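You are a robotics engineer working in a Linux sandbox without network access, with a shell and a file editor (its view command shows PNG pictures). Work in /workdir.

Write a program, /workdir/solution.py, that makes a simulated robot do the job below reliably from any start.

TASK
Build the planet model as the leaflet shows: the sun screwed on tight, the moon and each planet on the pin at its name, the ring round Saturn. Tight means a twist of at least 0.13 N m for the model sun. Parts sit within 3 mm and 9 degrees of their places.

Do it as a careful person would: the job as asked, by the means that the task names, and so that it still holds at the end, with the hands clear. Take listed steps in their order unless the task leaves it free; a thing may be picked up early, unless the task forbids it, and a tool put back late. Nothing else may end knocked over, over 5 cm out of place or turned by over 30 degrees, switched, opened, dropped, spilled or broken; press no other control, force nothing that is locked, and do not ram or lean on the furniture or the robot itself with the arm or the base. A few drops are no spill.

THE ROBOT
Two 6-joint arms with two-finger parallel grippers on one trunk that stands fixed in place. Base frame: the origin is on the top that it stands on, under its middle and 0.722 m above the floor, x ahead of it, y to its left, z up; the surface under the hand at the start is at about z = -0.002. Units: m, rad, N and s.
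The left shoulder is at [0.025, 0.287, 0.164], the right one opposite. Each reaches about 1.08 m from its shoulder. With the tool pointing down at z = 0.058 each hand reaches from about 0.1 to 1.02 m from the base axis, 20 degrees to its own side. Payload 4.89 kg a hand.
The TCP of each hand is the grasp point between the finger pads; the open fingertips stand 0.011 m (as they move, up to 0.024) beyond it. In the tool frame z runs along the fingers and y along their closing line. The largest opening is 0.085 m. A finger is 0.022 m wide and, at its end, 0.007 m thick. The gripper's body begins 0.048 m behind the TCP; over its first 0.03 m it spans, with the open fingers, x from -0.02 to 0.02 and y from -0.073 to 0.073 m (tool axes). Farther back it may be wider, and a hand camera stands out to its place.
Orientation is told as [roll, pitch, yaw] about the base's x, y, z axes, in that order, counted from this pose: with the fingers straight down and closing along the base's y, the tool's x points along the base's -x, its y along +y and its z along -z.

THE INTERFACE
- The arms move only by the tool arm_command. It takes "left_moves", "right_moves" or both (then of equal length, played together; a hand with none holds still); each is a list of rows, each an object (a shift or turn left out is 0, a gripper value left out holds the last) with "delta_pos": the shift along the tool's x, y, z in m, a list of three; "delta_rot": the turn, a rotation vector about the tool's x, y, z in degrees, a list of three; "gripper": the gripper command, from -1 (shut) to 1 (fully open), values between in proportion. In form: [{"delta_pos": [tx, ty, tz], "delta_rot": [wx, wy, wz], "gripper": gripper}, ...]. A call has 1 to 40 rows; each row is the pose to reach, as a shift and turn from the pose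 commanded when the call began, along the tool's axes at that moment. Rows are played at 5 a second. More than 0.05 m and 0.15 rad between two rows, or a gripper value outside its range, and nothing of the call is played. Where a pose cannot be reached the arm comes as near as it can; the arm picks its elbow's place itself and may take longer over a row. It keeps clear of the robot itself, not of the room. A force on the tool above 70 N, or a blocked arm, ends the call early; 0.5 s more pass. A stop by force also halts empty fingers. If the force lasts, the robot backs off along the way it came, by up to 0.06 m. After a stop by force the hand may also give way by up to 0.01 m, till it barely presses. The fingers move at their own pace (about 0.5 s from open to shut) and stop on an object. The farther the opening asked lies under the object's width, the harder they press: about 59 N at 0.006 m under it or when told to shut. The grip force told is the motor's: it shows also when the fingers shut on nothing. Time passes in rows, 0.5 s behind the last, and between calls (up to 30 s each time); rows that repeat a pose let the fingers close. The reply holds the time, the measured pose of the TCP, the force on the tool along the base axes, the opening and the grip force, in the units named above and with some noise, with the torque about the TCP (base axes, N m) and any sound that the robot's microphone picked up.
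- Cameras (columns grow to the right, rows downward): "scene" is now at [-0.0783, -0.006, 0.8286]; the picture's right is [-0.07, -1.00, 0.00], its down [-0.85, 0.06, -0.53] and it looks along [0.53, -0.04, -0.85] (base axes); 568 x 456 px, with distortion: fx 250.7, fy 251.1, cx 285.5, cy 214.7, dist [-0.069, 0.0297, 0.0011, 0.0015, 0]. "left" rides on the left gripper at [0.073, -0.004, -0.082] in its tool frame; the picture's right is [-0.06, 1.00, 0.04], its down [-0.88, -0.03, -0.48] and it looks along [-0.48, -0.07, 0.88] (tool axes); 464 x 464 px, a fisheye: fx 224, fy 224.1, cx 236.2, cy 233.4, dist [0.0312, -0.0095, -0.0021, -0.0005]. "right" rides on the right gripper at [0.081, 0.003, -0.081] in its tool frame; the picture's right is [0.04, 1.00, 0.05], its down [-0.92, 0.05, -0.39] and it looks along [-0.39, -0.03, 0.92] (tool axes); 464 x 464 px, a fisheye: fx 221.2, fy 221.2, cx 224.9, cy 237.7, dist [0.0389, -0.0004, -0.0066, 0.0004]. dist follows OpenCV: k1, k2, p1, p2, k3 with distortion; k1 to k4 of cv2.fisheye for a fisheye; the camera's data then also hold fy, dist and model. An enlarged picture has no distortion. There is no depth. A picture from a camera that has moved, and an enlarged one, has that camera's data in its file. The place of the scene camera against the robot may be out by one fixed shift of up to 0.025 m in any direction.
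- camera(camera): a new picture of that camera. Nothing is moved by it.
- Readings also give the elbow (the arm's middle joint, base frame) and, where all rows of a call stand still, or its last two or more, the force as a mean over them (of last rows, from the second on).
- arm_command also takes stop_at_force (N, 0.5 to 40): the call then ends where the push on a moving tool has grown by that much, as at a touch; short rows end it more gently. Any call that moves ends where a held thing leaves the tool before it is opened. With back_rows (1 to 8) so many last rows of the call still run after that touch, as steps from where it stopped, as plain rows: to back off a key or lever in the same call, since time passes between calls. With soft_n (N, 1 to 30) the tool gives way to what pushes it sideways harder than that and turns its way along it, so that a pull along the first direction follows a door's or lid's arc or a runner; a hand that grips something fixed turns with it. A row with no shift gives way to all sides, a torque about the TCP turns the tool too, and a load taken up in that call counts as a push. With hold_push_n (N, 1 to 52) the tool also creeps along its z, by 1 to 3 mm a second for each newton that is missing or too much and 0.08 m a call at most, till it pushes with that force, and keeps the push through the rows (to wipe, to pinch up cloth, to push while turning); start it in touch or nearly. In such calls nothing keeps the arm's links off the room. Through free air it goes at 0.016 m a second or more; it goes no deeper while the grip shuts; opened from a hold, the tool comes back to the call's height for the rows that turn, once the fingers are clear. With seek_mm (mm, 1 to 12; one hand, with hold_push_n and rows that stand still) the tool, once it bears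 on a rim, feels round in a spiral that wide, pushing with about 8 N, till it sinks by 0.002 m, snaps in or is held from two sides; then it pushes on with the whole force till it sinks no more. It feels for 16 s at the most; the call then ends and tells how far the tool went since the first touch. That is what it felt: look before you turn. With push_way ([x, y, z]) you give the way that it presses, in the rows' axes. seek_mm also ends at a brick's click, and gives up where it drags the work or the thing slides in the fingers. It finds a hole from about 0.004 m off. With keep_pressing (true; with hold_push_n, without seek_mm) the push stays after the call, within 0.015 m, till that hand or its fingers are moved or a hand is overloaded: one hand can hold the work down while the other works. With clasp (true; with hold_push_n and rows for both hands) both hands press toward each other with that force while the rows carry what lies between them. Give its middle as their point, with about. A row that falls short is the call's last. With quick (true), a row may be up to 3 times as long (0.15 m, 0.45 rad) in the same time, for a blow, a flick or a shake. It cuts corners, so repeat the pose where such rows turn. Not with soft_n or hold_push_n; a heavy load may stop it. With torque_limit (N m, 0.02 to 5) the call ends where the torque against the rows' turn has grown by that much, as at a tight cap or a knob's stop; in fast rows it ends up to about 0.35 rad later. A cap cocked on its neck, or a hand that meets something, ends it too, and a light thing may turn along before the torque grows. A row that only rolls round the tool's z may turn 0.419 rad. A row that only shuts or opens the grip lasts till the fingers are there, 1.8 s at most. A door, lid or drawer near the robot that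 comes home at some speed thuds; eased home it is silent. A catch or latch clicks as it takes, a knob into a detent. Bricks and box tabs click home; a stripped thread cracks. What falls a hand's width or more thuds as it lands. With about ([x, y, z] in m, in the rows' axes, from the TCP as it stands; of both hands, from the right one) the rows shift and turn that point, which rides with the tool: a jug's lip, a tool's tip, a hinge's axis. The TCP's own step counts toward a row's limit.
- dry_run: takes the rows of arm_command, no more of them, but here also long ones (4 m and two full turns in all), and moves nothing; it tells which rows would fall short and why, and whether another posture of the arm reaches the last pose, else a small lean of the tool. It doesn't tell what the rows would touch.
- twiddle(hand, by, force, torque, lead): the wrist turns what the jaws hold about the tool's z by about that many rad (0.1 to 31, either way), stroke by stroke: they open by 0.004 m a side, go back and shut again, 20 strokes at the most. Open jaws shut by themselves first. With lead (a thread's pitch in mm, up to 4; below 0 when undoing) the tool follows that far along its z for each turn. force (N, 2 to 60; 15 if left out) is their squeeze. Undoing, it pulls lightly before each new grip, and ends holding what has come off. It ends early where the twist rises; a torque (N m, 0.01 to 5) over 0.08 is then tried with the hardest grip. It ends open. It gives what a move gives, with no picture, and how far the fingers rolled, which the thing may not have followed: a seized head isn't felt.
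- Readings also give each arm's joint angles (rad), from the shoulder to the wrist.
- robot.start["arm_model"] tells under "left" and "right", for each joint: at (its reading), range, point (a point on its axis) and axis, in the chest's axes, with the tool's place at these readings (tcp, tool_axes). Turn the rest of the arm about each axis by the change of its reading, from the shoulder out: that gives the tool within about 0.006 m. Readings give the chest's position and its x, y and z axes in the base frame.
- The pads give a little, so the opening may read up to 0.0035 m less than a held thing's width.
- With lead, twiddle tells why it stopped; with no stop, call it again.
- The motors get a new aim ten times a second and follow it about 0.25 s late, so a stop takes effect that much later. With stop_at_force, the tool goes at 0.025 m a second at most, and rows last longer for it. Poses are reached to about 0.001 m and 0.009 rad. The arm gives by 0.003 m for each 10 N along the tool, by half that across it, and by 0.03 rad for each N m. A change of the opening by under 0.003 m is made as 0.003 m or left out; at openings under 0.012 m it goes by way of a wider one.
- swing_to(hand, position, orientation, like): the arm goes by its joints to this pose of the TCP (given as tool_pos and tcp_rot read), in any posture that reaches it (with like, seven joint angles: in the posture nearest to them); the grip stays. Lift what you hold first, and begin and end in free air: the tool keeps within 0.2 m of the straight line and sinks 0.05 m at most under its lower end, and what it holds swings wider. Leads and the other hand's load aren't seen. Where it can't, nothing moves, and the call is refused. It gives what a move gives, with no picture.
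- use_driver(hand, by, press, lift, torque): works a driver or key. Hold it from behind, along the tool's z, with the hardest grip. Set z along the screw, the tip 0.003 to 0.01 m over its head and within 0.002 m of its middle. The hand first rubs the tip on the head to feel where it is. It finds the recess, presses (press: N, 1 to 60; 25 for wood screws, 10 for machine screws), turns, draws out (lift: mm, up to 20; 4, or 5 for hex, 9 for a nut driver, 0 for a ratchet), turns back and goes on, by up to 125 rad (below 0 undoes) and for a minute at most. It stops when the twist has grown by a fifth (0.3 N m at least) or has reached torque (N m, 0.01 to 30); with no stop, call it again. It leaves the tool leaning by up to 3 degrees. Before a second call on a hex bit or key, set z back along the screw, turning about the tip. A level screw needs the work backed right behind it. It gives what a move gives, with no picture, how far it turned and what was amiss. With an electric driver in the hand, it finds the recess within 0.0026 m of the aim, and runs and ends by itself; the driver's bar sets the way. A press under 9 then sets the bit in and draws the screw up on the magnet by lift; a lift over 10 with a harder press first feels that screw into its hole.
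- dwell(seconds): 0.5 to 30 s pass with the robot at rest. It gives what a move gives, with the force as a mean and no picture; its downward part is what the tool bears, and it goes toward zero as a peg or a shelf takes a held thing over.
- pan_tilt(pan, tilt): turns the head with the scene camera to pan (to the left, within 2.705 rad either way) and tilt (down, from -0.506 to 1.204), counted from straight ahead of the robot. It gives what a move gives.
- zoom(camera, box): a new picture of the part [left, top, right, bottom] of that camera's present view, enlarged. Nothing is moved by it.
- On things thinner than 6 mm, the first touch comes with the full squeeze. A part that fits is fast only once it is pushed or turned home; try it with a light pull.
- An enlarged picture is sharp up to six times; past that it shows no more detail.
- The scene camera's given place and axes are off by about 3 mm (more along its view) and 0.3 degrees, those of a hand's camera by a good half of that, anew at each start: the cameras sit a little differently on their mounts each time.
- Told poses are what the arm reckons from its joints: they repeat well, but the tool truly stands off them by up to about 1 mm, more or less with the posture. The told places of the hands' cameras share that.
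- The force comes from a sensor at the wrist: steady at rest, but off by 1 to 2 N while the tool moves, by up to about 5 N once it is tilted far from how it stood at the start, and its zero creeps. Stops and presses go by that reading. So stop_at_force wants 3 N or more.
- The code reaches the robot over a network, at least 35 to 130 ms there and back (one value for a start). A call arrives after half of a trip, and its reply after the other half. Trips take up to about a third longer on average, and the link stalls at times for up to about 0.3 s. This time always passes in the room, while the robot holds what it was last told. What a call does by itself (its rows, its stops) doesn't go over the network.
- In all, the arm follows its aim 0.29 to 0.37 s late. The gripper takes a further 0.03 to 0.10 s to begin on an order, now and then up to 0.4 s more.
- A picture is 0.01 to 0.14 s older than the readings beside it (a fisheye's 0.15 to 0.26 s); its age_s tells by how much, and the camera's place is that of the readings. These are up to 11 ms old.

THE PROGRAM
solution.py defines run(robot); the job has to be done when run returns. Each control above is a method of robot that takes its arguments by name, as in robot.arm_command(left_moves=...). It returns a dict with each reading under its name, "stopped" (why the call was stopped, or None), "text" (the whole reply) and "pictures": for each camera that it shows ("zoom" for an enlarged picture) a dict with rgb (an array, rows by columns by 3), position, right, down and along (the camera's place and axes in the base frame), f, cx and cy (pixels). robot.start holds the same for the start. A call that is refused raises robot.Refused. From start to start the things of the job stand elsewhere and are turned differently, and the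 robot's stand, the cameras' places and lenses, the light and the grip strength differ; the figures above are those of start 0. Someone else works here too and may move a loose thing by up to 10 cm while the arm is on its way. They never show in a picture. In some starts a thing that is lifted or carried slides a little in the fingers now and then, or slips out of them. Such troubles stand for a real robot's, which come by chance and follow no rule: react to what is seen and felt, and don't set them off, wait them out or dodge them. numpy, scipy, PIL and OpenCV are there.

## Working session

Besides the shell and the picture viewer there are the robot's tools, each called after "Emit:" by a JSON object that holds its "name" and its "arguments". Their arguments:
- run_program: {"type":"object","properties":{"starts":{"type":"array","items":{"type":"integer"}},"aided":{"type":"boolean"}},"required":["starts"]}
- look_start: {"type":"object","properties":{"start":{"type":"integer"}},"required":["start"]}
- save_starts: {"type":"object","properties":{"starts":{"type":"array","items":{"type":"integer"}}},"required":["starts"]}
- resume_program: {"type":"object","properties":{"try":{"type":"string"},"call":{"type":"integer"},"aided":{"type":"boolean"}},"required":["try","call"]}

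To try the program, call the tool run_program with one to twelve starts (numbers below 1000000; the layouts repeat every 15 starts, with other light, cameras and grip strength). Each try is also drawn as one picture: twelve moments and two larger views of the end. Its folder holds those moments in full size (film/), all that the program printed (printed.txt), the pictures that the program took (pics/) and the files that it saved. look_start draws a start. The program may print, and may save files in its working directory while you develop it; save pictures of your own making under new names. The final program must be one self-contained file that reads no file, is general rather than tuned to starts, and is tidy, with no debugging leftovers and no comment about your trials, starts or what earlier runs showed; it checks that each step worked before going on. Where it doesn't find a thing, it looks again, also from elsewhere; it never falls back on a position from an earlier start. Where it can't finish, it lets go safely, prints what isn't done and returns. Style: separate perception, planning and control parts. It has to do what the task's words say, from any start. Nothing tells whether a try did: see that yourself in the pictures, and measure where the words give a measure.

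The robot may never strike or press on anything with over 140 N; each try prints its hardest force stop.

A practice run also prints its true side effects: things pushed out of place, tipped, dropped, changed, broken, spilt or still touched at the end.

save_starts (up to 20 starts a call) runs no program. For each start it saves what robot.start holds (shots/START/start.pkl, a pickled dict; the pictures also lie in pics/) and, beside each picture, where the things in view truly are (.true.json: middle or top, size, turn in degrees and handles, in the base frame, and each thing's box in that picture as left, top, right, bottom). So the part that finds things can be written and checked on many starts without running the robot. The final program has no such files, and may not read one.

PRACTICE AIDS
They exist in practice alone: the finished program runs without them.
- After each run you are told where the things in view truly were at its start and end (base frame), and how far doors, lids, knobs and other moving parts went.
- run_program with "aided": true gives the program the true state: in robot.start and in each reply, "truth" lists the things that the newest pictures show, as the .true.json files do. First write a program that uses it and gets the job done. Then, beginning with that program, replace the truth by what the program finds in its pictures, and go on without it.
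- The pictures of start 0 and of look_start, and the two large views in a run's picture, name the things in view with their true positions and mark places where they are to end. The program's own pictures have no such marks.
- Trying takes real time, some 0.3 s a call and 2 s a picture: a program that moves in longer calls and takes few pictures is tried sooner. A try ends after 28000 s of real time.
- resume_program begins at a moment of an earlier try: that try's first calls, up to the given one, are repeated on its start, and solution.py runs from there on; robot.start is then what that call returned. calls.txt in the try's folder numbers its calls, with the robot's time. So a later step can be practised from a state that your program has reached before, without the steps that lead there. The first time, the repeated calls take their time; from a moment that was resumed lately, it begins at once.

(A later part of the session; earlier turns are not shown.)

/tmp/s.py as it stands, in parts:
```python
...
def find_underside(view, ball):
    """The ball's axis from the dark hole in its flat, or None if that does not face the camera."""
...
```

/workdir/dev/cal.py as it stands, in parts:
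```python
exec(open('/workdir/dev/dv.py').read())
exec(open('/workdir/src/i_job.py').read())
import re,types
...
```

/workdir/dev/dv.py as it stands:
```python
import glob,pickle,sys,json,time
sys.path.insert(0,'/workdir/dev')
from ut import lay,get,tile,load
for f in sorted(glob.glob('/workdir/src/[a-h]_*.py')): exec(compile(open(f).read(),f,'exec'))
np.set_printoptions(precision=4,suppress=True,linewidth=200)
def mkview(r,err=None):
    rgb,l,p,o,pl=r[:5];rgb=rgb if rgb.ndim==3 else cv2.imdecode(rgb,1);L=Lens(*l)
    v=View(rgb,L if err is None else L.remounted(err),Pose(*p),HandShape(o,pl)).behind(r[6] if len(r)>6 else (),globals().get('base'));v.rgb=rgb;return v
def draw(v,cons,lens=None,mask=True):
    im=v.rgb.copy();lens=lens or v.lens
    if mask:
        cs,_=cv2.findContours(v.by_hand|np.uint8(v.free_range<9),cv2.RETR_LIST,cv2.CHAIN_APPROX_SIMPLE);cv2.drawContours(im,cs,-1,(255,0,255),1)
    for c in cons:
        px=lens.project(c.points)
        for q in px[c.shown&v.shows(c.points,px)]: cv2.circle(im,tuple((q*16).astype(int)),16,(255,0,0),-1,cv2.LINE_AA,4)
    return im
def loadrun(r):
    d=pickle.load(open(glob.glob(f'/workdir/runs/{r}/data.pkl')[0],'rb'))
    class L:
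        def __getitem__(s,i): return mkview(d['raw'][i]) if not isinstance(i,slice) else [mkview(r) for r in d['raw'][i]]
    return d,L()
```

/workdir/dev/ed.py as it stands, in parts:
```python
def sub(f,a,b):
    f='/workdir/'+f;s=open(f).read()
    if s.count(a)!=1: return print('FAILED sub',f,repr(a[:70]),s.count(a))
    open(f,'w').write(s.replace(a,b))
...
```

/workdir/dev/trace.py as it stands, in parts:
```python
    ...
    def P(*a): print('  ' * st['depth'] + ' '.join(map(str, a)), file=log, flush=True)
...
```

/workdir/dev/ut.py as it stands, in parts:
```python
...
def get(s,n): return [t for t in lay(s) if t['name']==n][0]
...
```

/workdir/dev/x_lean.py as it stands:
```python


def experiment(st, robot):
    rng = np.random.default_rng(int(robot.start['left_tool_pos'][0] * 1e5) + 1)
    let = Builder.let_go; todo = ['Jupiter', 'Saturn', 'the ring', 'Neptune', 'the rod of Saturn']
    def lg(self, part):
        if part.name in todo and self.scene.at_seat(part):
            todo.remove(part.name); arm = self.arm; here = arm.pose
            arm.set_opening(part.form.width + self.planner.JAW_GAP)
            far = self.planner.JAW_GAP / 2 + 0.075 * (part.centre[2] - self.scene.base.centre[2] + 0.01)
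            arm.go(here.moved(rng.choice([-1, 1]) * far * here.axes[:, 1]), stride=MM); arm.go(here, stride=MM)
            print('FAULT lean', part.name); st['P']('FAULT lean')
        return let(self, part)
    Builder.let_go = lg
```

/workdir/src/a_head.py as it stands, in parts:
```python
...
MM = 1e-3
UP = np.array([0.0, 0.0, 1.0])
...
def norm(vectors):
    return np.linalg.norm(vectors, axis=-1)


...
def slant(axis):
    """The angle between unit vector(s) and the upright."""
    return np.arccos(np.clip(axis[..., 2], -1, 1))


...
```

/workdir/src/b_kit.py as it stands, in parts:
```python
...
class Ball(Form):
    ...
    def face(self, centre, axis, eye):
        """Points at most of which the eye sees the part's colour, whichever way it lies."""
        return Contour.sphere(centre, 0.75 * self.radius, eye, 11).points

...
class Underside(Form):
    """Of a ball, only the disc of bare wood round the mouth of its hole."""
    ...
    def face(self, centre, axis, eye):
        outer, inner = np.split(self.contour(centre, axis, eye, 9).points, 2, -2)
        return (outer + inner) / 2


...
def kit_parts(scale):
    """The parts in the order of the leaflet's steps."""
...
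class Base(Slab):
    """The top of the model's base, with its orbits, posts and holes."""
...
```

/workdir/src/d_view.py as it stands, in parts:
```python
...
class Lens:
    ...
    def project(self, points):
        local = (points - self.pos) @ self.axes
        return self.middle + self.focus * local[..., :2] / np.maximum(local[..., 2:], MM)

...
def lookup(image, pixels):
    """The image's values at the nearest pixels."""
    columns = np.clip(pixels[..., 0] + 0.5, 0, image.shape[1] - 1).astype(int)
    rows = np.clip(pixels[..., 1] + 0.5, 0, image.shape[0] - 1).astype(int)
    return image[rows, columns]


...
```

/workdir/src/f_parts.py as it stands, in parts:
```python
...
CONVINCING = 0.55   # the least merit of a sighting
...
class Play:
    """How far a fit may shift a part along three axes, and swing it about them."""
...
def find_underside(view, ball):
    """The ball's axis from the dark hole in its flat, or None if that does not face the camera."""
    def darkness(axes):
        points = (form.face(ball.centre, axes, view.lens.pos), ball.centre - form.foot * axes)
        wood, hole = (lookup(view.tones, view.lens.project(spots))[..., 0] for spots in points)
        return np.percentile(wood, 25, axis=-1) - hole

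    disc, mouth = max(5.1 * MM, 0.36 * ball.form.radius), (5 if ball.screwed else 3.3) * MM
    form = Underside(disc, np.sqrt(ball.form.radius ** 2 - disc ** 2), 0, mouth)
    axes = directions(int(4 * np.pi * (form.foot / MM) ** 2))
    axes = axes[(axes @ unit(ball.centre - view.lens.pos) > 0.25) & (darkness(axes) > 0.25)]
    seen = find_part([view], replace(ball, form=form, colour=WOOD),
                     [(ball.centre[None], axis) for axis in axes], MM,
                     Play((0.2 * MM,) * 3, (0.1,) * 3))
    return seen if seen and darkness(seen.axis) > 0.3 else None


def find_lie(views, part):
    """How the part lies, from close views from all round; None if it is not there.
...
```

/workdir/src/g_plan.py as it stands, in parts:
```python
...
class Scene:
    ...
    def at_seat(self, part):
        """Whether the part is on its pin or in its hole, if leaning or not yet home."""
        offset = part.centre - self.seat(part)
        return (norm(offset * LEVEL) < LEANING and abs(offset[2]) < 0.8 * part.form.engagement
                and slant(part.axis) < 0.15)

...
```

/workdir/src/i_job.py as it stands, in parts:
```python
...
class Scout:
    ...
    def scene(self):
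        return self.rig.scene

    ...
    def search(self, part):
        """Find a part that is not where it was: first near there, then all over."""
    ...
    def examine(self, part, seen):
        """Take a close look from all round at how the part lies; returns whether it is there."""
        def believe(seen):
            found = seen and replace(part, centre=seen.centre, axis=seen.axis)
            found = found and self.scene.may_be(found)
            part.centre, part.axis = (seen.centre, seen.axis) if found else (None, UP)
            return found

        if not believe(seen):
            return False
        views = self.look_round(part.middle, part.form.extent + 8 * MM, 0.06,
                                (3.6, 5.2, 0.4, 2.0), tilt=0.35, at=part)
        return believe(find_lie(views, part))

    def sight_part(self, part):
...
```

```bash
cd /workdir && cat > dev/und.py <<'E'
exec(open('/workdir/dev/dv.py').read())
import re,os
from multiprocessing import Pool
def job(r):
    out=[]
    if not os.path.exists(f'/workdir/runs/{r}/data.pkl') or not os.path.exists(f'/workdir/runs/{r}/log.txt'): return out
    L=[l for l in open(f'/workdir/runs/{r}/log.txt') if re.search(r'= find_(lie|shown).*Seen',l)]
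    if not L: return out
    try: d,V=loadrun(r)
    except Exception as e: return out
    global base
    base=Base(*d['base']); parts={p.name:p for p in kit_parts(base.scale)}
    for l in L:
        m=re.search(r'= find_(lie|shown) \(?([v0-9,]+)\)? (.*) -> Seen\((\[.*?\]),(\[.*?\]),([0-9.]+)',l)
        if not m: continue
        p=parts[m[3]]
        if not isinstance(p.form,Ball): continue
        ids=[int(x[1:]) for x in m[2].split(',')]
        c=np.array(eval(m[4]))*MM
        tr=d['raw'][ids[-1]][5] if len(d['raw'][ids[-1]])>5 else None
        t=tr and [t for t in tr if norm(np.subtract(t['centre'],c))<0.006]
        res=[]
        for i in ids:
            try: v=V[i]
            except Exception as e: res.append('err');continue
            s=find_underside(v,replace(p,centre=c))
            if s:
                disc, mouth = max(5.1 * MM, 0.36 * p.form.radius), (5 if p.screwed else 3.3) * MM
                form = Underside(disc, np.sqrt(p.form.radius ** 2 - disc ** 2), 0, mouth)
                wood,hole=(lookup(v.tones, v.lens.project(x))[...,0] for x in (form.face(c,s.axis,v.lens.pos),c-form.foot*s.axis))
                res.append(f'[{np.degrees(slant(s.axis)):.0f} m{s.merit:.2f} d{np.percentile(wood,25)-hole:.2f} {wood.min()-hole:.2f}]')
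        out.append(f"{r} {m[1]} {p.name} true {t and t[0].get('tilt')} log {np.degrees(slant(np.array(eval(m[5])))):.0f} "+' '.join(res))
    return out
rs=sorted(x for x in os.listdir('/workdir/runs') if int(x[:3])>=19)
with Pool(4) as P:
    for o in P.map(job,rs):
        for l in o: print(l)
E
nproc; timeout 550 python3 dev/und.py
```

```text
2
019_start39 lie Uranus true 152 log 0 [152 m0.94 d1.09 1.08] [151 m0.93 d0.36 0.34] [154 m0.93 d1.14 1.14]
019_start39 lie Uranus true 152 log 0 [152 m0.93 d0.80 0.79] [152 m0.84 d0.37 0.34] [152 m0.94 d0.41 0.38] [152 m0.83 d1.36 1.34]
019_start39 lie Uranus true 152 log 0 [152 m0.92 d0.96 0.95] [153 m0.94 d0.38 0.36] [152 m0.83 d1.43 1.42]
019_start39 lie Uranus true 180 log 0 [180 m0.94 d1.06 1.06] [179 m0.91 d0.49 0.48] [179 m0.94 d0.78 0.71] [179 m0.96 d1.17 1.17]
019_start39 lie Uranus true 180 log 0 [180 m0.94 d1.03 1.03] [180 m0.89 d0.49 0.48] [180 m0.91 d0.75 0.69] [180 m0.96 d1.16 1.16]
019_start39 lie Uranus true 180 log 0 [180 m0.94 d1.04 1.04] [179 m0.90 d0.48 0.48] [180 m0.93 d0.76 0.72] [180 m0.96 d1.18 1.18]
019_start39 lie Uranus true 180 log 0 [180 m0.94 d1.03 1.03] [180 m0.89 d0.49 0.49] [179 m0.91 d0.77 0.72] [180 m0.96 d1.13 1.13]
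019_start39 lie Uranus true 180 log 0 [180 m0.94 d1.02 1.01] [179 m0.90 d0.49 0.47] [179 m0.92 d0.76 0.71] [179 m0.96 d1.15 1.14]
019_start39 lie Uranus true 180 log 0 [179 m0.95 d0.98 0.98] [180 m0.93 d0.50 0.50] [179 m0.92 d0.74 0.68] [180 m0.96 d1.17 1.17]
019_start39 lie Uranus true 180 log 0 [180 m0.94 d1.01 1.00] [179 m0.93 d0.51 0.49] [179 m0.91 d0.75 0.69] [180 m0.96 d1.14 1.14]
019_start39 lie Uranus true 180 log 0 [179 m0.94 d1.01 1.00] [179 m0.90 d0.50 0.49] [179 m0.93 d0.76 0.71] [180 m0.96 d1.14 1.14]
019_start39 lie Uranus true 180 log 0 [180 m0.94 d1.03 1.02] [179 m0.91 d0.49 0.48] [180 m0.92 d0.78 0.73] [179 m0.96 d1.14 1.14]
019_start39 lie Uranus true 180 log 0 [180 m0.94 d1.02 1.01] [179 m0.89 d0.50 0.49] [180 m0.92 d0.75 0.69] [179 m0.96 d1.15 1.15]
019_start39 lie Uranus true 180 log 0 [180 m0.94 d0.98 0.97] [180 m0.91 d0.49 0.49] [179 m0.93 d0.75 0.68] [180 m0.96 d1.15 1.15]
019_start39 lie Uranus true 180 log 0 [179 m0.94 d1.04 1.03] [180 m0.93 d0.50 0.50] [179 m0.93 d0.76 0.71] [180 m0.96 d1.15 1.14]
019_start39 lie Uranus true 180 log 0 [180 m0.94 d1.03 1.02] [179 m0.92 d0.48 0.47] [179 m0.91 d0.76 0.70] [179 m0.96 d1.13 1.13]
019_start39 lie Uranus true 180 log 0 [180 m0.94 d1.02 1.01] [179 m0.93 d0.49 0.48] [180 m0.93 d0.76 0.70] [179 m0.96 d1.15 1.15]
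019_start39 lie Uranus true 180 log 0 [180 m0.94 d1.01 1.00] [180 m0.90 d0.49 0.48] [179 m0.93 d0.76 0.71] [180 m0.96 d1.14 1.14]
019_start39 lie Uranus true 180 log 0 [180 m0.94 d1.00 1.00] [179 m0.93 d0.50 0.49] [179 m0.92 d0.78 0.71] [180 m0.96 d1.15 1.15]
019_start39 lie Uranus true 180 log 0 [179 m0.94 d0.98 0.98] [180 m0.92 d0.50 0.49] [180 m0.93 d0.77 0.72] [180 m0.96 d1.13 1.12]
020_start44 lie sun true 70 log 71 [70 m0.92 d0.65 0.55]
020_start44 lie Mercury true 56 log 0 
020_start44 lie moon true 0 log 0 
020_start44 lie Jupiter true 35 log 0 
020_start44 lie Uranus true 152 log 152 [152 m0.95 d0.99 0.99] [153 m0.93 d1.02 1.01] [152 m0.93 d1.28 1.27]
020_start44 lie Neptune true 40 log 0 
020_start49 lie sun true 70 log 71 [70 m0.92 d0.51 0.47]
020_start49 lie Mercury true 180 log 180 [180 m0.95 d0.99 0.98] [179 m0.87 d0.58 0.56] [179 m0.94 d0.84 0.81] [178 m0.93 d1.22 1.20] [179 m0.96 d1.19 1.18]
020_start49 lie Venus true 45 log 0 
020_start49 lie Earth true 61 log 0 
020_start49 lie Jupiter true 35 log 0 
020_start49 lie Uranus true 40 log 0 
020_start49 lie Neptune true 59 log 0 
021_start31 lie Venus true 66 log 0 
021_start31 lie Venus true 45 log 0 
021_start31 lie Venus true 180 log 177 [177 m0.93 d0.95 0.94] [179 m0.88 d0.59 0.58] [179 m0.95 d0.79 0.78] [179 m0.93 d1.18 1.16] [178 m0.96 d1.13 1.12]
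021_start31 lie Venus true 180 log 177 [178 m0.95 d0.98 0.98] [179 m0.90 d0.59 0.58] [179 m0.95 d0.83 0.81] [179 m0.93 d1.12 1.11] [178 m0.93 d1.13 1.13]
021_start31 lie Venus true 114 log 113 [113 m0.95 d0.85 0.82] [115 m0.95 d0.81 0.81]
021_start31 lie Venus true 133 log 134 [131 m0.83 d0.96 0.93] [134 m0.94 d0.89 0.88] [134 m0.87 d1.10 1.09]
021_start31 lie Venus true 114 log 115 [113 m0.88 d1.00 0.98] [115 m0.87 d0.44 0.41]
021_start31 lie Venus true 180 log 180 [177 m0.89 d0.95 0.94] [180 m0.91 d0.41 0.30] [179 m0.95 d0.74 0.70] [180 m0.94 d1.12 1.11] [177 m0.90 d1.11 1.05]
021_start31 lie Venus true 114 log 115 [114 m0.93 d0.69 0.65] [115 m0.93 d0.60 0.59]
021_start31 lie Venus true 152 log 153 [153 m0.96 d0.82 0.81] [153 m0.92 d0.73 0.73] [151 m0.93 d0.90 0.88] [151 m0.93 d1.21 1.21]
021_start31 lie Venus true 74 log 0 
021_start31 lie Venus true 66 log 0 
021_start31 lie Venus true 152 log 153 [153 m0.88 d0.44 0.40] [152 m0.91 d0.77 0.76] [153 m0.93 d1.24 1.23] [151 m0.90 d1.05 1.00]
021_start31 lie Venus true 133 log 133 [133 m0.84 d0.72 0.70] [134 m0.91 d1.14 1.13] [133 m0.85 d1.02 0.70]
021_start31 lie Venus true 143 log 143 [143 m0.89 d0.48 0.45] [142 m0.90 d0.84 0.83] [142 m0.89 d1.19 1.19] [141 m0.83 d1.05 0.76]
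021_start31 lie Venus true 152 log 154 [154 m0.95 d0.96 0.96] [153 m0.93 d0.81 0.80] [152 m0.92 d0.97 0.96] [152 m0.93 d1.20 1.20]
021_start31 lie Venus true 74 log 0 
021_start44 lie Earth true 0 log 0 
021_start44 lie Earth true 0 log 0 
021_start44 lie moon true 0 log 0 
021_start44 lie Uranus true 152 log 152 [151 m0.89 d0.64 0.63] [152 m0.94 d0.87 0.69] [152 m0.92 d1.11 1.10]
021_start44 lie Uranus true 72 log 74 
021_start44 lie sun true 122 log 122 [122 m0.93 d1.05 1.03] [122 m0.95 d1.03 1.02]
021_start44 lie sun true 122 log 122 [122 m0.95 d0.91 0.89] [123 m0.92 d0.74 0.73] [121 m0.95 d0.90 0.87]
021_start44 lie sun true 97 log 97 [96 m0.95 d0.78 0.73] [97 m0.95 d0.61 0.53]
021_start49 lie Saturn true 0 log 0 
021_start49 lie Uranus true 0 log 0 
022_start31 lie sun true 34 log 0 
022_start31 shown sun true 36 log 36 [36 m0.93 d0.53 0.52]
022_start31 shown sun true 12 log 13 [12 m0.93 d0.60 0.60]
022_start31 shown sun true 69 log 70 [69 m0.92 d1.01 0.99]
022_start31 shown sun true 80 log 81 [80 m0.93 d0.90 0.88]
023_start31 lie sun true 34 log 0 
023_start31 shown sun true 36 log 36 [36 m0.93 d0.59 0.58]
023_start31 shown sun true 12 log 13 [12 m0.95 d0.62 0.59]
023_start31 shown sun true 70 log 70 [69 m0.94 d0.99 0.96]
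023_start31 shown sun true 79 log 80 [79 m0.94 d0.85 0.82]
023_start31 lie Mercury true 180 log 180 [179 m0.94 d1.10 1.09] [179 m0.83 d0.47 0.45] [179 m0.88 d0.69 0.67] [180 m0.93 d1.12 1.02]
023_start31 lie Mercury true 0 log 0 
023_start31 shown Mercury true 46 log 44 [45 m0.92 d0.91 0.90]
023_start31 shown Mercury true [] log 45 [44 m0.94 d0.86 0.85]
023_start31 shown Mercury true [] log 45 [45 m0.94 d0.84 0.81]
023_start31 shown Mercury true 46 log 45 [44 m0.92 d0.82 0.80]
023_start31 lie Venus true 66 log 66 
023_start31 lie Venus true 45 log 0 
023_start31 shown Venus true 40 log 40 [40 m0.83 d0.60 0.54]
023_start31 shown Venus true 77 log 77 [77 m0.88 d0.80 0.80]
023_start31 shown Venus true 91 log 92 [92 m0.94 d1.24 1.23]
023_start31 lie Earth true 43 log 0 
023_start31 shown Earth true [] log 57 
023_start31 shown Earth true 84 log 85 [85 m0.86 d0.79 0.26]
023_start31 shown Earth true 61 log 62 [62 m0.88 d0.39 -0.00]
023_start31 lie Earth true 0 log 0 
023_start31 lie moon true 98 log 0 [96 m0.61 d0.40 -0.29]
023_start31 shown moon true 140 log 134 [138 m0.74 d0.48 0.08]
023_start31 lie moon true 0 log 0 
023_start31 shown moon true 46 log 43 [44 m0.92 d0.89 0.88]
023_start31 shown moon true 46 log 43 [44 m0.94 d0.72 0.70]
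023_start31 shown moon true 46 log 44 [45 m0.91 d0.76 0.73]
023_start31 shown moon true [] log 48 [47 m0.92 d0.77 0.75]
023_start31 lie Mars true 180 log 180 [177 m0.89 d1.01 1.00] [178 m0.87 d0.44 0.41] [178 m0.90 d0.73 0.71] [180 m0.96 d1.20 1.20]
023_start31 lie Jupiter true 35 log 0 
023_start31 lie Jupiter true 35 log 0 
023_start31 lie Jupiter true 35 log 0 
023_start31 lie Jupiter true 35 log 0 [112 m0.70 d0.31 0.02]
023_start31 lie Jupiter true 35 log 0 
023_start31 shown Jupiter true 47 log 51 [47 m0.94 d0.56 0.51]
023_start31 lie Saturn true 37 log 38 
023_start31 lie Neptune true 87 log 89 [88 m0.90 d0.32 0.32] [88 m0.94 d0.46 0.46]
023_start31 lie Neptune true 10 log 0 
023_start31 shown Neptune true 45 log 46 [46 m0.94 d0.79 0.78]
023_start31 shown Neptune true 36 log 34 [34 m0.81 d0.70 0.70]
023_start31 shown Neptune true 49 log 48 [49 m0.91 d0.93 0.91]
023_start31 shown Neptune true 56 log 56 [56 m0.92 d0.94 0.92]
024_start65 lie Saturn true 0 log 0 
024_start66 lie sun true 0 log 0 
024_start66 shown sun true 63 log 63 [63 m0.91 d0.86 0.85]
024_start66 shown sun true 63 log 62 [62 m0.92 d0.97 0.95]
024_start66 shown sun true 29 log 29 [29 m0.78 d0.61 0.58]
024_start66 shown sun true 31 log 31 [31 m0.77 d0.62 0.61]
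031_start75 lie Mars true 27 log 0 
031_start75 shown Mars true [] log 30 [31 m0.94 d0.37 0.20]
031_start75 shown Mars true 54 log 53 [54 m0.83 d0.59 0.44]
031_start75 shown Mars true 66 log 63 [63 m0.81 d0.78 0.53]
031_start75 shown Mars true 47 log 45 [46 m0.93 d0.69 0.43]
031_start77 lie Mercury true 0 log 0 
031_start77 shown Mercury true [] log 48 [48 m0.93 d0.87 0.86]
031_start77 shown Mercury true 48 log 48 [49 m0.90 d1.01 1.00]
031_start77 shown Mercury true 43 log 43 [44 m0.92 d0.77 0.76]
031_start77 shown Mercury true [] log 42 [43 m0.94 d0.78 0.75]
031_start77 lie Jupiter true 0 log 86 [88 m0.65 d0.38 0.00]
031_start77 shown Jupiter true 91 log 91 [91 m0.83 d0.86 0.81]
031_start77 shown Jupiter true [] log 96 [96 m0.95 d1.26 1.22]
031_start77 lie Saturn true 41 log 42 
031_start77 lie Saturn true 41 log 42 
031_start77 lie Saturn true 41 log 41 
031_start77 lie Saturn true 41 log 42 
031_start77 lie Saturn true 41 log 42 
031_start77 lie Saturn true 41 log 42 [81 m0.58 d0.38 0.01]
031_start77 lie Saturn true 41 log 41 
031_start77 lie Saturn true 41 log 41 
031_start77 lie Neptune true 109 log 109 [109 m0.91 d1.11 1.07]
031_start77 lie Saturn true 41 log 42 
031_start77 lie Saturn true 41 log 41 
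031_start77 lie Saturn true 41 log 42 
031_start77 lie Saturn true 41 log 42 
031_start77 lie Saturn true 41 log 83 [82 m0.57 d0.34 -0.03]
031_start77 lie Saturn true 41 log 42 
031_start77 lie Saturn true 41 log 83 
031_start77 lie Saturn true 41 log 42 
031_start77 lie Saturn true 41 log 43 
031_start79 lie Earth true 0 log 0 
031_start79 shown Earth true [] log 44 [44 m0.74 d0.90 0.82]
031_start79 shown Earth true 44 log 43 [44 m0.91 d0.91 0.89]
031_start79 shown Earth true 47 log 46 [47 m0.87 d0.91 0.90]
031_start79 shown Earth true 48 log 48 [48 m0.92 d0.94 0.91]
031_start83 lie sun true 0 log 0 
031_start83 lie sun true 150 log 149 [150 m0.94 d1.28 1.28] [150 m0.93 d1.19 1.18] [149 m0.95 d0.61 0.61] [149 m0.95 d0.97 0.96]
031_start83 shown sun true 34 log 33 [33 m0.87 d0.69 0.68]
031_start83 shown sun true 30 log 30 [30 m0.86 d0.61 0.57]
031_start83 shown sun true [] log 60 [60 m0.92 d1.03 1.02]
031_start83 shown sun true 62 log 62 [62 m0.92 d0.87 0.84]
034_start75 lie Mars true 0 log 85 
034_start75 shown Mars true 68 log 66 [66 m0.85 d1.02 1.01]
034_start75 shown Mars true 57 log 56 [56 m0.91 d0.97 0.96]
034_start75 shown Mars true 25 log 24 [24 m0.80 d0.62 0.61]
034_start75 shown Mars true [] log 42 [42 m0.88 d0.60 0.58]
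034_start77 lie Mercury true 180 log 180 [179 m0.94 d1.16 1.15] [179 m0.84 d0.56 0.55] [178 m0.87 d0.63 0.58] [180 m0.94 d1.16 1.11]
034_start77 shown Mercury true 108 log 109 [109 m0.90 d0.81 0.79]
034_start77 shown Mercury true 108 log 108 [108 m0.96 d1.21 1.19]
034_start77 lie Mercury true 43 log 0 
034_start77 shown Mercury true [] log 47 [48 m0.85 d0.54 0.27]
034_start77 shown Mercury true 76 log 75 [75 m0.81 d1.06 0.93]
034_start77 shown Mercury true 66 log 68 [68 m0.88 d0.71 0.23]
034_start77 shown Mercury true [] log 34 [34 m0.90 d0.57 0.33]
034_start77 lie Mercury true 0 log 0 
034_start77 lie Jupiter true 35 log 0 
034_start77 shown Jupiter true [] log 46 [46 m0.84 d0.73 0.70]
034_start77 shown Jupiter true 63 log 63 [63 m0.91 d1.00 0.99]
034_start77 shown Jupiter true 54 log 54 [54 m0.93 d0.79 0.78]
034_start77 shown Jupiter true [] log 34 [34 m0.81 d0.78 0.75]
034_start77 lie Saturn true 0 log 0 
034_start83 lie sun true 43 log 0 
034_start83 shown sun true 16 log 15 [15 m0.92 d0.58 0.58]
034_start83 shown sun true 25 log 25 [25 m0.94 d0.48 0.47]
034_start83 shown sun true 82 log 82 [82 m0.91 d0.93 0.92]
034_start83 shown sun true 79 log 79 [79 m0.87 d1.08 1.07]
034_start86 lie moon true 0 log 0 
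034_start86 shown moon true [] log 44 [44 m0.92 d0.89 0.87]
034_start86 shown moon true [] log 40 [41 m0.88 d0.85 0.84]
034_start86 shown moon true [] log 42 [43 m0.92 d0.78 0.78]
034_start86 shown moon true 47 log 45 [46 m0.89 d0.83 0.82]
034_start86 lie Mars true 80 log 0 
034_start86 shown Mars true 93 log 94 [94 m0.93 d0.73 0.66]
034_start86 shown Mars true 102 log 104 [105 m0.95 d1.13 1.09]
034_start86 shown Mars true 45 log 43 [43 m0.92 d0.89 0.89]
034_start86 shown Mars true 36 log 34 [34 m0.89 d0.76 0.74]
034_start86 shown Mars true 48 log 45 [45 m0.90 d0.96 0.93]
034_start86 shown Mars true 56 log 53 [53 m0.90 d1.00 0.99]
034_start86 lie Neptune true 152 log 152 [152 m0.95 d1.17 1.16] [152 m0.90 d0.81 0.79] [152 m0.96 d0.83 0.82]
034_start86 lie Neptune true 87 log 0 
034_start86 shown Neptune true 124 log 125 [125 m0.77 d0.32 0.09]
034_start86 lie Neptune true 0 log 0 
034_start86 shown Neptune true 46 log 45 [45 m0.92 d0.96 0.96]
034_start86 shown Neptune true 46 log 45 [45 m0.94 d0.96 0.96]
034_start86 shown Neptune true 46 log 45 [45 m0.93 d0.91 0.89]
034_start86 shown Neptune true 46 log 45 [44 m0.89 d0.89 0.89]
034_start86 lie Mercury true 22 log 0 
034_start86 shown Mercury true 63 log 40 [45 m0.73 d0.56 0.33]
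034_start86 shown Mercury true [] log 39 [39 m0.88 d0.34 0.07]
034_start86 shown Mercury true 35 log 71 [70 m0.73 d0.35 0.28]
034_start86 shown Mercury true 58 log 52 [52 m0.92 d0.50 0.31]
034_start86 lie Mercury true 0 log 0 
034_start86 shown Mercury true [] log 43 [44 m0.86 d0.91 0.87]
034_start86 shown Mercury true [] log 39 [40 m0.80 d0.98 0.96]
034_start86 shown Mercury true [] log 43 [43 m0.77 d0.84 0.83]
034_start86 shown Mercury true [] log 43 [44 m0.83 d0.86 0.84]
035_start100 lie sun true 0 log 0 
035_start100 shown sun true 46 log 45 [45 m0.81 d0.84 0.83]
035_start100 shown sun true 46 log 45 [45 m0.83 d0.81 0.79]
035_start100 shown sun true 46 log 45 [45 m0.80 d0.85 0.83]
035_start100 shown sun true 46 log 45 [45 m0.80 d0.80 0.77]
035_start100 lie Neptune true 131 log 131 [131 m0.93 d0.74 0.73] [130 m0.92 d1.11 1.10]
035_start100 shown Neptune true 117 log 117 [117 m0.96 d0.50 0.49]
035_start100 shown Neptune true 126 log 125 [125 m0.96 d1.10 1.09]
035_start100 shown Neptune true 25 log 25 
035_start100 shown Neptune true 85 log 85 [85 m0.89 d0.95 0.93]
035_start100 shown Neptune true [] log 87 [87 m0.92 d1.16 1.15]
035_start86 lie moon true 0 log 0 
035_start86 shown moon true 46 log 44 [44 m0.85 d0.84 0.84]
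035_start86 shown moon true 45 log 45 [44 m0.86 d0.83 0.83]
035_start86 shown moon true 46 log 39 [40 m0.83 d0.87 0.86]
035_start86 shown moon true 46 log 44 [46 m0.88 d0.83 0.82]
035_start86 lie Mars true 136 log 134 [134 m0.89 d0.62 0.59]
035_start86 shown Mars true 89 log 90 [90 m0.92 d0.90 0.87]
035_start86 shown Mars true 92 log 94 [94 m0.81 d1.20 1.19]
035_start86 lie Neptune true 87 log 0 
035_start86 shown Neptune true 133 log 134 [134 m0.96 d0.83 0.82]
035_start86 shown Neptune true 117 log 117 [117 m0.93 d0.62 0.60]
035_start86 shown Neptune true 60 log 78 
035_start86 shown Neptune true 18 log 18 [18 m0.84 d0.65 0.64]
035_start86 shown Neptune true 30 log 30 [31 m0.87 d0.56 0.55]
035_start86 shown Neptune true 75 log 75 [75 m0.93 d0.94 0.93]
035_start86 shown Neptune true 70 log 69 [69 m0.93 d1.03 1.03]
035_start87 lie Venus true [] log 0 
035_start87 lie Venus true [] log 0 
035_start87 lie Earth true 0 log 0 
035_start87 shown Earth true [] log 47 [47 m0.85 d0.78 0.73]
035_start87 shown Earth true [] log 46 [46 m0.94 d0.74 0.73]
035_start87 shown Earth true 47 log 46 [46 m0.92 d0.86 0.84]
035_start87 shown Earth true [] log 52 [52 m0.79 d0.68 0.61]
035_start91 lie Mercury true 0 log 0 
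035_start91 lie Mercury true 180 log 180 [180 m0.96 d1.22 1.22] [179 m0.85 d0.61 0.53] [179 m0.84 d0.58 0.56] [178 m0.93 d1.05 1.02]
035_start91 lie Mercury true 180 log 180 [179 m0.95 d1.19 1.19] [179 m0.89 d0.61 0.55] [178 m0.86 d0.56 0.53] [179 m0.94 d1.10 1.07]
035_start91 lie Mercury true 180 log 180 [179 m0.95 d1.21 1.20] [179 m0.86 d0.55 0.48] [179 m0.85 d0.57 0.56] [179 m0.93 d1.12 1.12]
035_start91 lie Mercury true 180 log 180 [179 m0.94 d1.18 1.18] [179 m0.85 d0.61 0.57] [179 m0.88 d0.55 0.54] [180 m0.93 d1.08 1.07]
035_start91 lie Mercury true 180 log 180 [179 m0.94 d1.21 1.20] [179 m0.86 d0.65 0.60] [179 m0.88 d0.56 0.55] [180 m0.91 d1.12 1.11]
035_start91 lie Mercury true 180 log 180 [180 m0.95 d1.23 1.23] [177 m0.87 d0.58 0.54] [178 m0.85 d0.55 0.50] [179 m0.93 d1.10 1.08]
035_start91 lie Mercury true 180 log 180 [179 m0.95 d1.22 1.21] [179 m0.86 d0.61 0.56] [178 m0.91 d0.57 0.56] [179 m0.93 d1.09 1.08]
035_start91 lie Venus true 28 log 0 
035_start91 shown Venus true 74 log 74 [74 m0.84 d0.56 0.21]
035_start91 shown Venus true [] log 48 [49 m0.90 d0.35 0.05]
035_start91 shown Venus true 32 log 35 [30 m0.87 d0.42 0.22]
035_start91 shown Venus true [] log 71 [70 m0.88 d0.81 0.57]
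035_start91 lie Venus true 0 log 0 
035_start91 lie Earth true 153 log 154 [153 m0.96 d1.12 1.11] [153 m0.96 d0.64 0.63] [152 m0.96 d1.15 1.15]
035_start91 shown Earth true 16 log 17 
035_start91 shown Earth true 24 log 24 [24 m0.63 d0.38 0.35]
035_start91 shown Earth true 85 log 86 [86 m0.91 d0.93 0.91]
035_start91 shown Earth true 82 log 82 [81 m0.95 d1.15 1.15]
035_start91 lie moon true 0 log 0 
035_start91 shown moon true [] log 43 [44 m0.95 d0.63 0.58]
035_start91 shown moon true 46 log 44 [45 m0.93 d0.65 0.63]
035_start91 shown moon true [] log 58 [57 m0.85 d0.51 0.33]
035_start91 shown moon true [] log 57 [57 m0.79 d0.41 0.21]
035_start91 lie Mars true 153 log 154 [154 m0.88 d0.49 0.46] [154 m0.91 d1.08 1.07]
035_start91 lie Mars true 153 log 154 [154 m0.88 d0.47 0.33] [154 m0.93 d1.01 1.00]
035_start91 lie Mars true 153 log 154 [154 m0.92 d1.08 1.07]
035_start91 lie Mars true 153 log 154 [155 m0.86 d0.44 0.40] [154 m0.92 d1.06 1.05]
035_start91 lie Mars true 153 log 154 [154 m0.85 d0.72 0.72] [154 m0.92 d1.03 1.03]
035_start91 lie Mars true 153 log 154 [154 m0.88 d0.55 0.44] [154 m0.93 d1.07 1.07]
035_start91 lie Mars true 153 log 154 [154 m0.88 d0.42 0.39] [154 m0.91 d1.06 1.06]
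035_start91 lie Mars true 153 log 154 [155 m0.85 d0.30 0.23] [154 m0.92 d1.05 1.04]
035_start91 lie Uranus true 152 log 152 [151 m0.93 d1.05 1.04] [152 m0.87 d0.49 0.46] [152 m0.89 d0.43 0.42] [152 m0.94 d1.37 1.35]
035_start91 lie Uranus true 152 log 152 [152 m0.92 d1.07 1.06] [152 m0.86 d0.49 0.47] [153 m0.86 d0.42 0.41] [152 m0.93 d1.36 1.35]
035_start91 lie Uranus true 152 log 152 [152 m0.94 d1.03 1.03] [152 m0.90 d0.49 0.48] [153 m0.88 d0.44 0.43] [153 m0.93 d1.30 1.29]
035_start91 lie Uranus true 152 log 151 [152 m0.92 d1.05 1.05] [152 m0.86 d0.47 0.47] [153 m0.88 d0.45 0.44] [152 m0.93 d1.29 1.28]
035_start91 lie Uranus true 152 log 152 [151 m0.93 d1.01 1.00] [152 m0.94 d0.40 0.35] [153 m0.91 d1.17 1.16]
035_start91 lie Uranus true 152 log 152 [151 m0.89 d1.02 1.01] [152 m0.95 d0.44 0.39] [152 m0.92 d1.07 1.07]
035_start91 lie Uranus true 152 log 152 [150 m0.86 d1.02 1.00] [152 m0.96 d0.40 0.38] [152 m0.91 d1.10 1.08]
035_start91 lie Mercury true 180 log 180 [179 m0.96 d1.10 1.09] [178 m0.91 d0.55 0.49] [179 m0.95 d1.09 1.07]
035_start91 lie Mercury true 180 log 180 [178 m0.96 d1.09 1.09] [178 m0.90 d0.53 0.47] [179 m0.95 d1.13 1.12]
035_start91 lie Mercury true 180 log 180 [179 m0.95 d1.11 1.10] [179 m0.90 d0.53 0.45] [179 m0.96 d1.11 1.10]
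035_start91 lie Mercury true 180 log 180 [179 m0.94 d1.13 1.13] [179 m0.91 d0.55 0.49] [179 m0.95 d1.08 1.08]
035_start91 lie Mars true 153 log 154 [155 m0.86 d0.35 0.18] [154 m0.91 d1.06 1.05]
035_start91 lie Mars true 153 log 154 [154 m0.88 d0.33 0.26] [154 m0.92 d1.02 1.01]
035_start91 lie Mars true 153 log 154 [154 m0.92 d1.10 1.10]
035_start91 lie Mars true 153 log 154 [154 m0.87 d0.37 0.29] [154 m0.92 d1.03 1.02]
035_start91 lie Mars true 153 log 154 [154 m0.86 d0.66 0.62] [154 m0.91 d1.08 1.06]
035_start91 lie Mars true 153 log 154 [154 m0.88 d0.33 0.22] [154 m0.92 d1.10 1.09]
035_start91 lie Mars true 153 log 154 [154 m0.87 d0.54 0.52] [154 m0.91 d1.11 1.11]
035_start91 lie Mars true 153 log 154 [154 m0.92 d1.07 1.07]
035_start91 lie Mars true 153 log 154 [154 m0.87 d0.55 0.46] [154 m0.92 d1.05 1.04]
035_start91 lie Saturn true 151 log 151 [151 m0.92 d1.09 1.08] [150 m0.88 d0.62 0.60] [152 m0.85 d1.38 1.36] [152 m0.92 d1.33 1.32]
035_start91 lie Saturn true 127 log 127 [127 m0.96 d0.99 0.97] [127 m0.86 d1.04 1.03] [127 m0.96 d0.64 0.53]
035_start91 lie Saturn true 151 log 151 [152 m0.93 d1.19 1.17] [151 m0.91 d0.53 0.44] [152 m0.95 d0.60 0.58]
042_start202 lie Earth true 0 log 0 
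042_start202 shown Earth true 46 log 45 [44 m0.88 d0.89 0.86]
042_start202 shown Earth true 45 log 44 [44 m0.91 d0.83 0.79]
042_start202 shown Earth true [] log 47 [46 m0.76 d0.94 0.91]
042_start202 shown Earth true 47 log 45 [45 m0.89 d0.87 0.84]
042_start202 lie Uranus true 0 log 0 
042_start88 lie Earth true 0 log 0 
042_start88 shown Earth true [] log 46 [47 m0.90 d0.89 0.86]
042_start88 shown Earth true 46 log 47 [47 m0.89 d0.88 0.86]
042_start88 shown Earth true 46 log 46 [46 m0.91 d0.92 0.89]
042_start88 shown Earth true 46 log 52 [52 m0.77 d0.86 0.85]
042_start88 lie Uranus true 0 log 0 
047_start88 lie Jupiter true 5 log 0 
047_start88 lie Jupiter true 5 log 0 
047_start89 lie Jupiter true 4 log 0 
047_start89 lie Jupiter true 4 log 89 
047_start89 shown Jupiter true 88 log 88 [88 m0.95 d0.66 0.59]
047_start89 shown Jupiter true 102 log 102 [102 m0.93 d1.17 1.16]
047_start89 lie Saturn true 4 log 0 
047_start89 lie Saturn true 4 log 0 
047_start90 lie Jupiter true 4 log 89 
047_start90 lie Saturn true 4 log 0 
047_start90 lie Saturn true 4 log 0 
047_start92 lie Jupiter true 4 log 0 
047_start92 lie Jupiter true 4 log 0 
047_start92 lie Saturn true 4 log 4 
047_start92 lie Saturn true 4 log 4 
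```

```bash
cd /workdir && cat > /tmp/e.py <<'E'
exec(open('/workdir/dev/ed.py').read())
sub('src/f_parts.py','''                     Play((0.2 * MM,) * 3, (0.1,) * 3))
    return seen if seen and darkness(seen.axis) > 0.3 else None''','''                     Play((0.2 * MM,) * 3, (0.1,) * 3), CONVINCING + 0.2)
    return seen if seen and darkness(seen.axis) > 0.4 else None''')
sub('src/g_plan.py','''                and slant(part.axis) < 0.15)''','''                and (isinstance(part.form, Ball) or slant(part.axis) < 0.15))''')
sub('src/i_job.py','''        return believe(find_lie(views, part))
''','''        found = believe(find_lie(views, part))
        if found and isinstance(part.form, Ball) and self.scene.at_seat(part):
            part.axis = UP
        return found
''')
E
python3 /tmp/e.py; sh mk.sh dev/x_lean.py; cat src/a_head.py | head -60
```

```text
"""Builds the planet model that the leaflet shows.

The left arm does the work and looks with its own camera; for far parts its hand leans outward.
The right arm is drawn up out of the way, clear of the leaflet. Its camera serves only to see the
hole of a ball that has fallen and been picked up again.

Layout of this file: geometry, the kit, the hand, perception, planning, control, the job.
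"""
from copy import copy
from dataclasses import astuple, dataclass, field, replace
from functools import cached_property, lru_cache
from itertools import combinations, product

import cv2
import numpy as np
from scipy.ndimage import gaussian_filter1d, map_coordinates
from scipy.spatial.transform import Rotation

# ======================================================================================
# Geometry
# ======================================================================================

MM = 1e-3
UP = np.array([0.0, 0.0, 1.0])
LEVEL = np.array([1.0, 1.0, 0.0])
FINGERS_DOWN = np.diag([-1.0, 1.0, -1.0])


class Trouble(Exception):
    """A step did not go as it should."""


def norm(vectors):
    return np.linalg.norm(vectors, axis=-1)


def unit(vectors):
    return vectors / np.maximum(norm(vectors), 1e-12)[..., None]


def wrap(angle):
    return (angle + np.pi) % (2 * np.pi) - np.pi


def heading(angle):
    """Level unit vector(s) at that angle from the x axis."""
    return np.stack([np.cos(angle), np.sin(angle), np.zeros_like(angle, float)], -1)


def bearing(vector):
    return np.arctan2(vector[1], vector[0])


def turn(rotation_vector):
    return cv2.Rodrigues(np.asarray(rotation_vector, float))[0]


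def rotation_vector(matrix):
    return Rotation.from_matrix(matrix).as_rotvec()
```

Emit:
{"name": "run_program", "arguments": {"starts": [90,89], "aided": true}}

```text
start 90: the program ran to its end; ended at 1047 s after 543 calls; force stops 0; side effects: none; picture: runs/048_start90/film.png
truly, at the start (base frame, m): model mercury middle [0.608, -0.243, 0.021], turned 45.0 degrees; model venus middle [0.351, 0.07, 0.024], turned -82.0 degrees; model earth middle [0.593, -0.322, 0.025], turned 155.0 degrees; model moon middle [0.235, 0.115, 0.019], turned 24.0 degrees; model mars middle [0.676, -0.327, 0.022], turned -71.0 degrees; long rod middle [0.511, -0.341, 0.049], turned 27.0 degrees; model jupiter middle [0.315, 0.114, 0.034], turned 70.0 degrees; long rod middle [0.207, 0.031, 0.049], turned -94.0 degrees; model saturn middle [0.641, -0.283, 0.03], turned 129.0 degrees; planet ring middle [0.288, 0.049, 0.016], turned -65.0 degrees; short rod middle [0.541, -0.377, 0.036], turned 153.0 degrees; model uranus middle [0.56, -0.282, 0.027], turned -149.0 degrees; short rod middle [0.237, -0.006, 0.036], turned 173.0 degrees; model neptune middle [0.277, 0.161, 0.026], turned -135.0 degrees; model sun middle [0.636, -0.386, 0.03], turned -135.0 degrees; planet model base middle [0.418, -0.137, 0.028], turned 129.0 degrees
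truly, at the end (base frame, m): model mercury middle [0.496, -0.167, 0.05], turned 0.0 degrees; model venus middle [0.414, -0.206, 0.053], turned -82.0 degrees; model earth middle [0.453, -0.137, 0.054], turned -174.0 degrees; model moon middle [0.463, -0.093, 0.048], turned -29.0 degrees; model mars middle [0.384, -0.163, 0.052], turned -68.0 degrees; long rod middle [0.422, -0.084, 0.05], turned 43.0 degrees; model jupiter middle [0.421, -0.084, 0.102], turned 70.0 degrees; long rod middle [0.343, -0.112, 0.05], turned -93.0 degrees; model saturn middle [0.343, -0.112, 0.098], turned 123.0 degrees; planet ring middle [0.343, -0.112, 0.098], turned -65.0 degrees; short rod middle [0.313, -0.054, 0.038], turned 154.0 degrees; model uranus middle [0.386, -0.031, 0.07], turned -165.0 degrees; short rod middle [0.386, -0.031, 0.038], turned 174.0 degrees; model neptune middle [0.313, -0.054, 0.069], turned -52.0 degrees; model sun middle [0.491, -0.229, 0.066], turned -57.0 degrees; planet model base middle [0.419, -0.14, 0.028], turned 129.0 degrees
FAULT lean the rod of Saturn
FAULT lean Jupiter
FAULT lean Saturn
Trouble: Saturn does not sit in its place.
FAULT lean Neptune
FAULT lean the ring
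The planet model is built.

start 89: the program ran to its end; ended at 1010 s after 547 calls; force stops 0; side effects: none; picture: runs/048_start89/film.png
truly, at the start (base frame, m): model mercury middle [0.629, -0.222, 0.014], turned 8.0 degrees; model venus middle [0.272, 0.179, 0.017], turned -116.0 degrees; model earth middle [0.618, -0.303, 0.018], turned -110.0 degrees; model moon middle [0.232, 0.13, 0.012], turned -40.0 degrees; model mars middle [0.703, -0.304, 0.015], turned -47.0 degrees; long rod middle [0.534, -0.326, 0.042], turned -72.0 degrees; model jupiter middle [0.314, 0.132, 0.027], turned 132.0 degrees; long rod middle [0.238, 0.006, 0.042], turned -166.0 degrees; model saturn middle [0.664, -0.261, 0.023], turned 172.0 degrees; planet ring middle [0.291, 0.064, 0.008], turned 134.0 degrees; short rod middle [0.206, 0.042, 0.029], turned 33.0 degrees; model uranus middle [0.582, -0.263, 0.02], turned 178.0 degrees; short rod middle [0.566, -0.362, 0.029], turned -176.0 degrees; model neptune middle [0.352, 0.088, 0.019], turned -71.0 degrees; model sun middle [0.636, -0.351, 0.023], turned 165.0 degrees; leaflet middle [0.231, -0.314, 0.127], turned 125.0 degrees
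truly, at the end (base frame, m): model mercury middle [0.51, -0.147, 0.044], turned -29.0 degrees; model venus middle [0.429, -0.191, 0.047], turned -117.0 degrees; model earth middle [0.464, -0.118, 0.048], turned -95.0 degrees; model moon middle [0.473, -0.072, 0.042], turned 12.0 degrees; model mars middle [0.395, -0.148, 0.045], turned -49.0 degrees; long rod middle [0.35, -0.097, 0.044], turned -71.0 degrees; model jupiter middle [0.43, -0.065, 0.098], turned 132.0 degrees; long rod middle [0.43, -0.065, 0.044], turned -144.0 degrees; model saturn middle [0.35, -0.098, 0.093], turned 172.0 degrees; planet ring middle [0.35, -0.099, 0.093], turned 132.0 degrees; short rod middle [0.391, -0.012, 0.031], turned 33.0 degrees; model uranus middle [0.392, -0.012, 0.064], turned 172.0 degrees; short rod middle [0.318, -0.039, 0.031], turned -176.0 degrees; model neptune middle [0.319, -0.04, 0.064], turned -101.0 degrees; model sun middle [0.508, -0.21, 0.06], turned 154.0 degrees; planet model base middle [0.43, -0.122, 0.022], turned 132.0 degrees
FAULT lean the rod of Saturn
FAULT lean Jupiter
Trouble: Jupiter does not sit in its place.
FAULT lean Saturn
FAULT lean Neptune
FAULT lean the ring
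The planet model is built.
```

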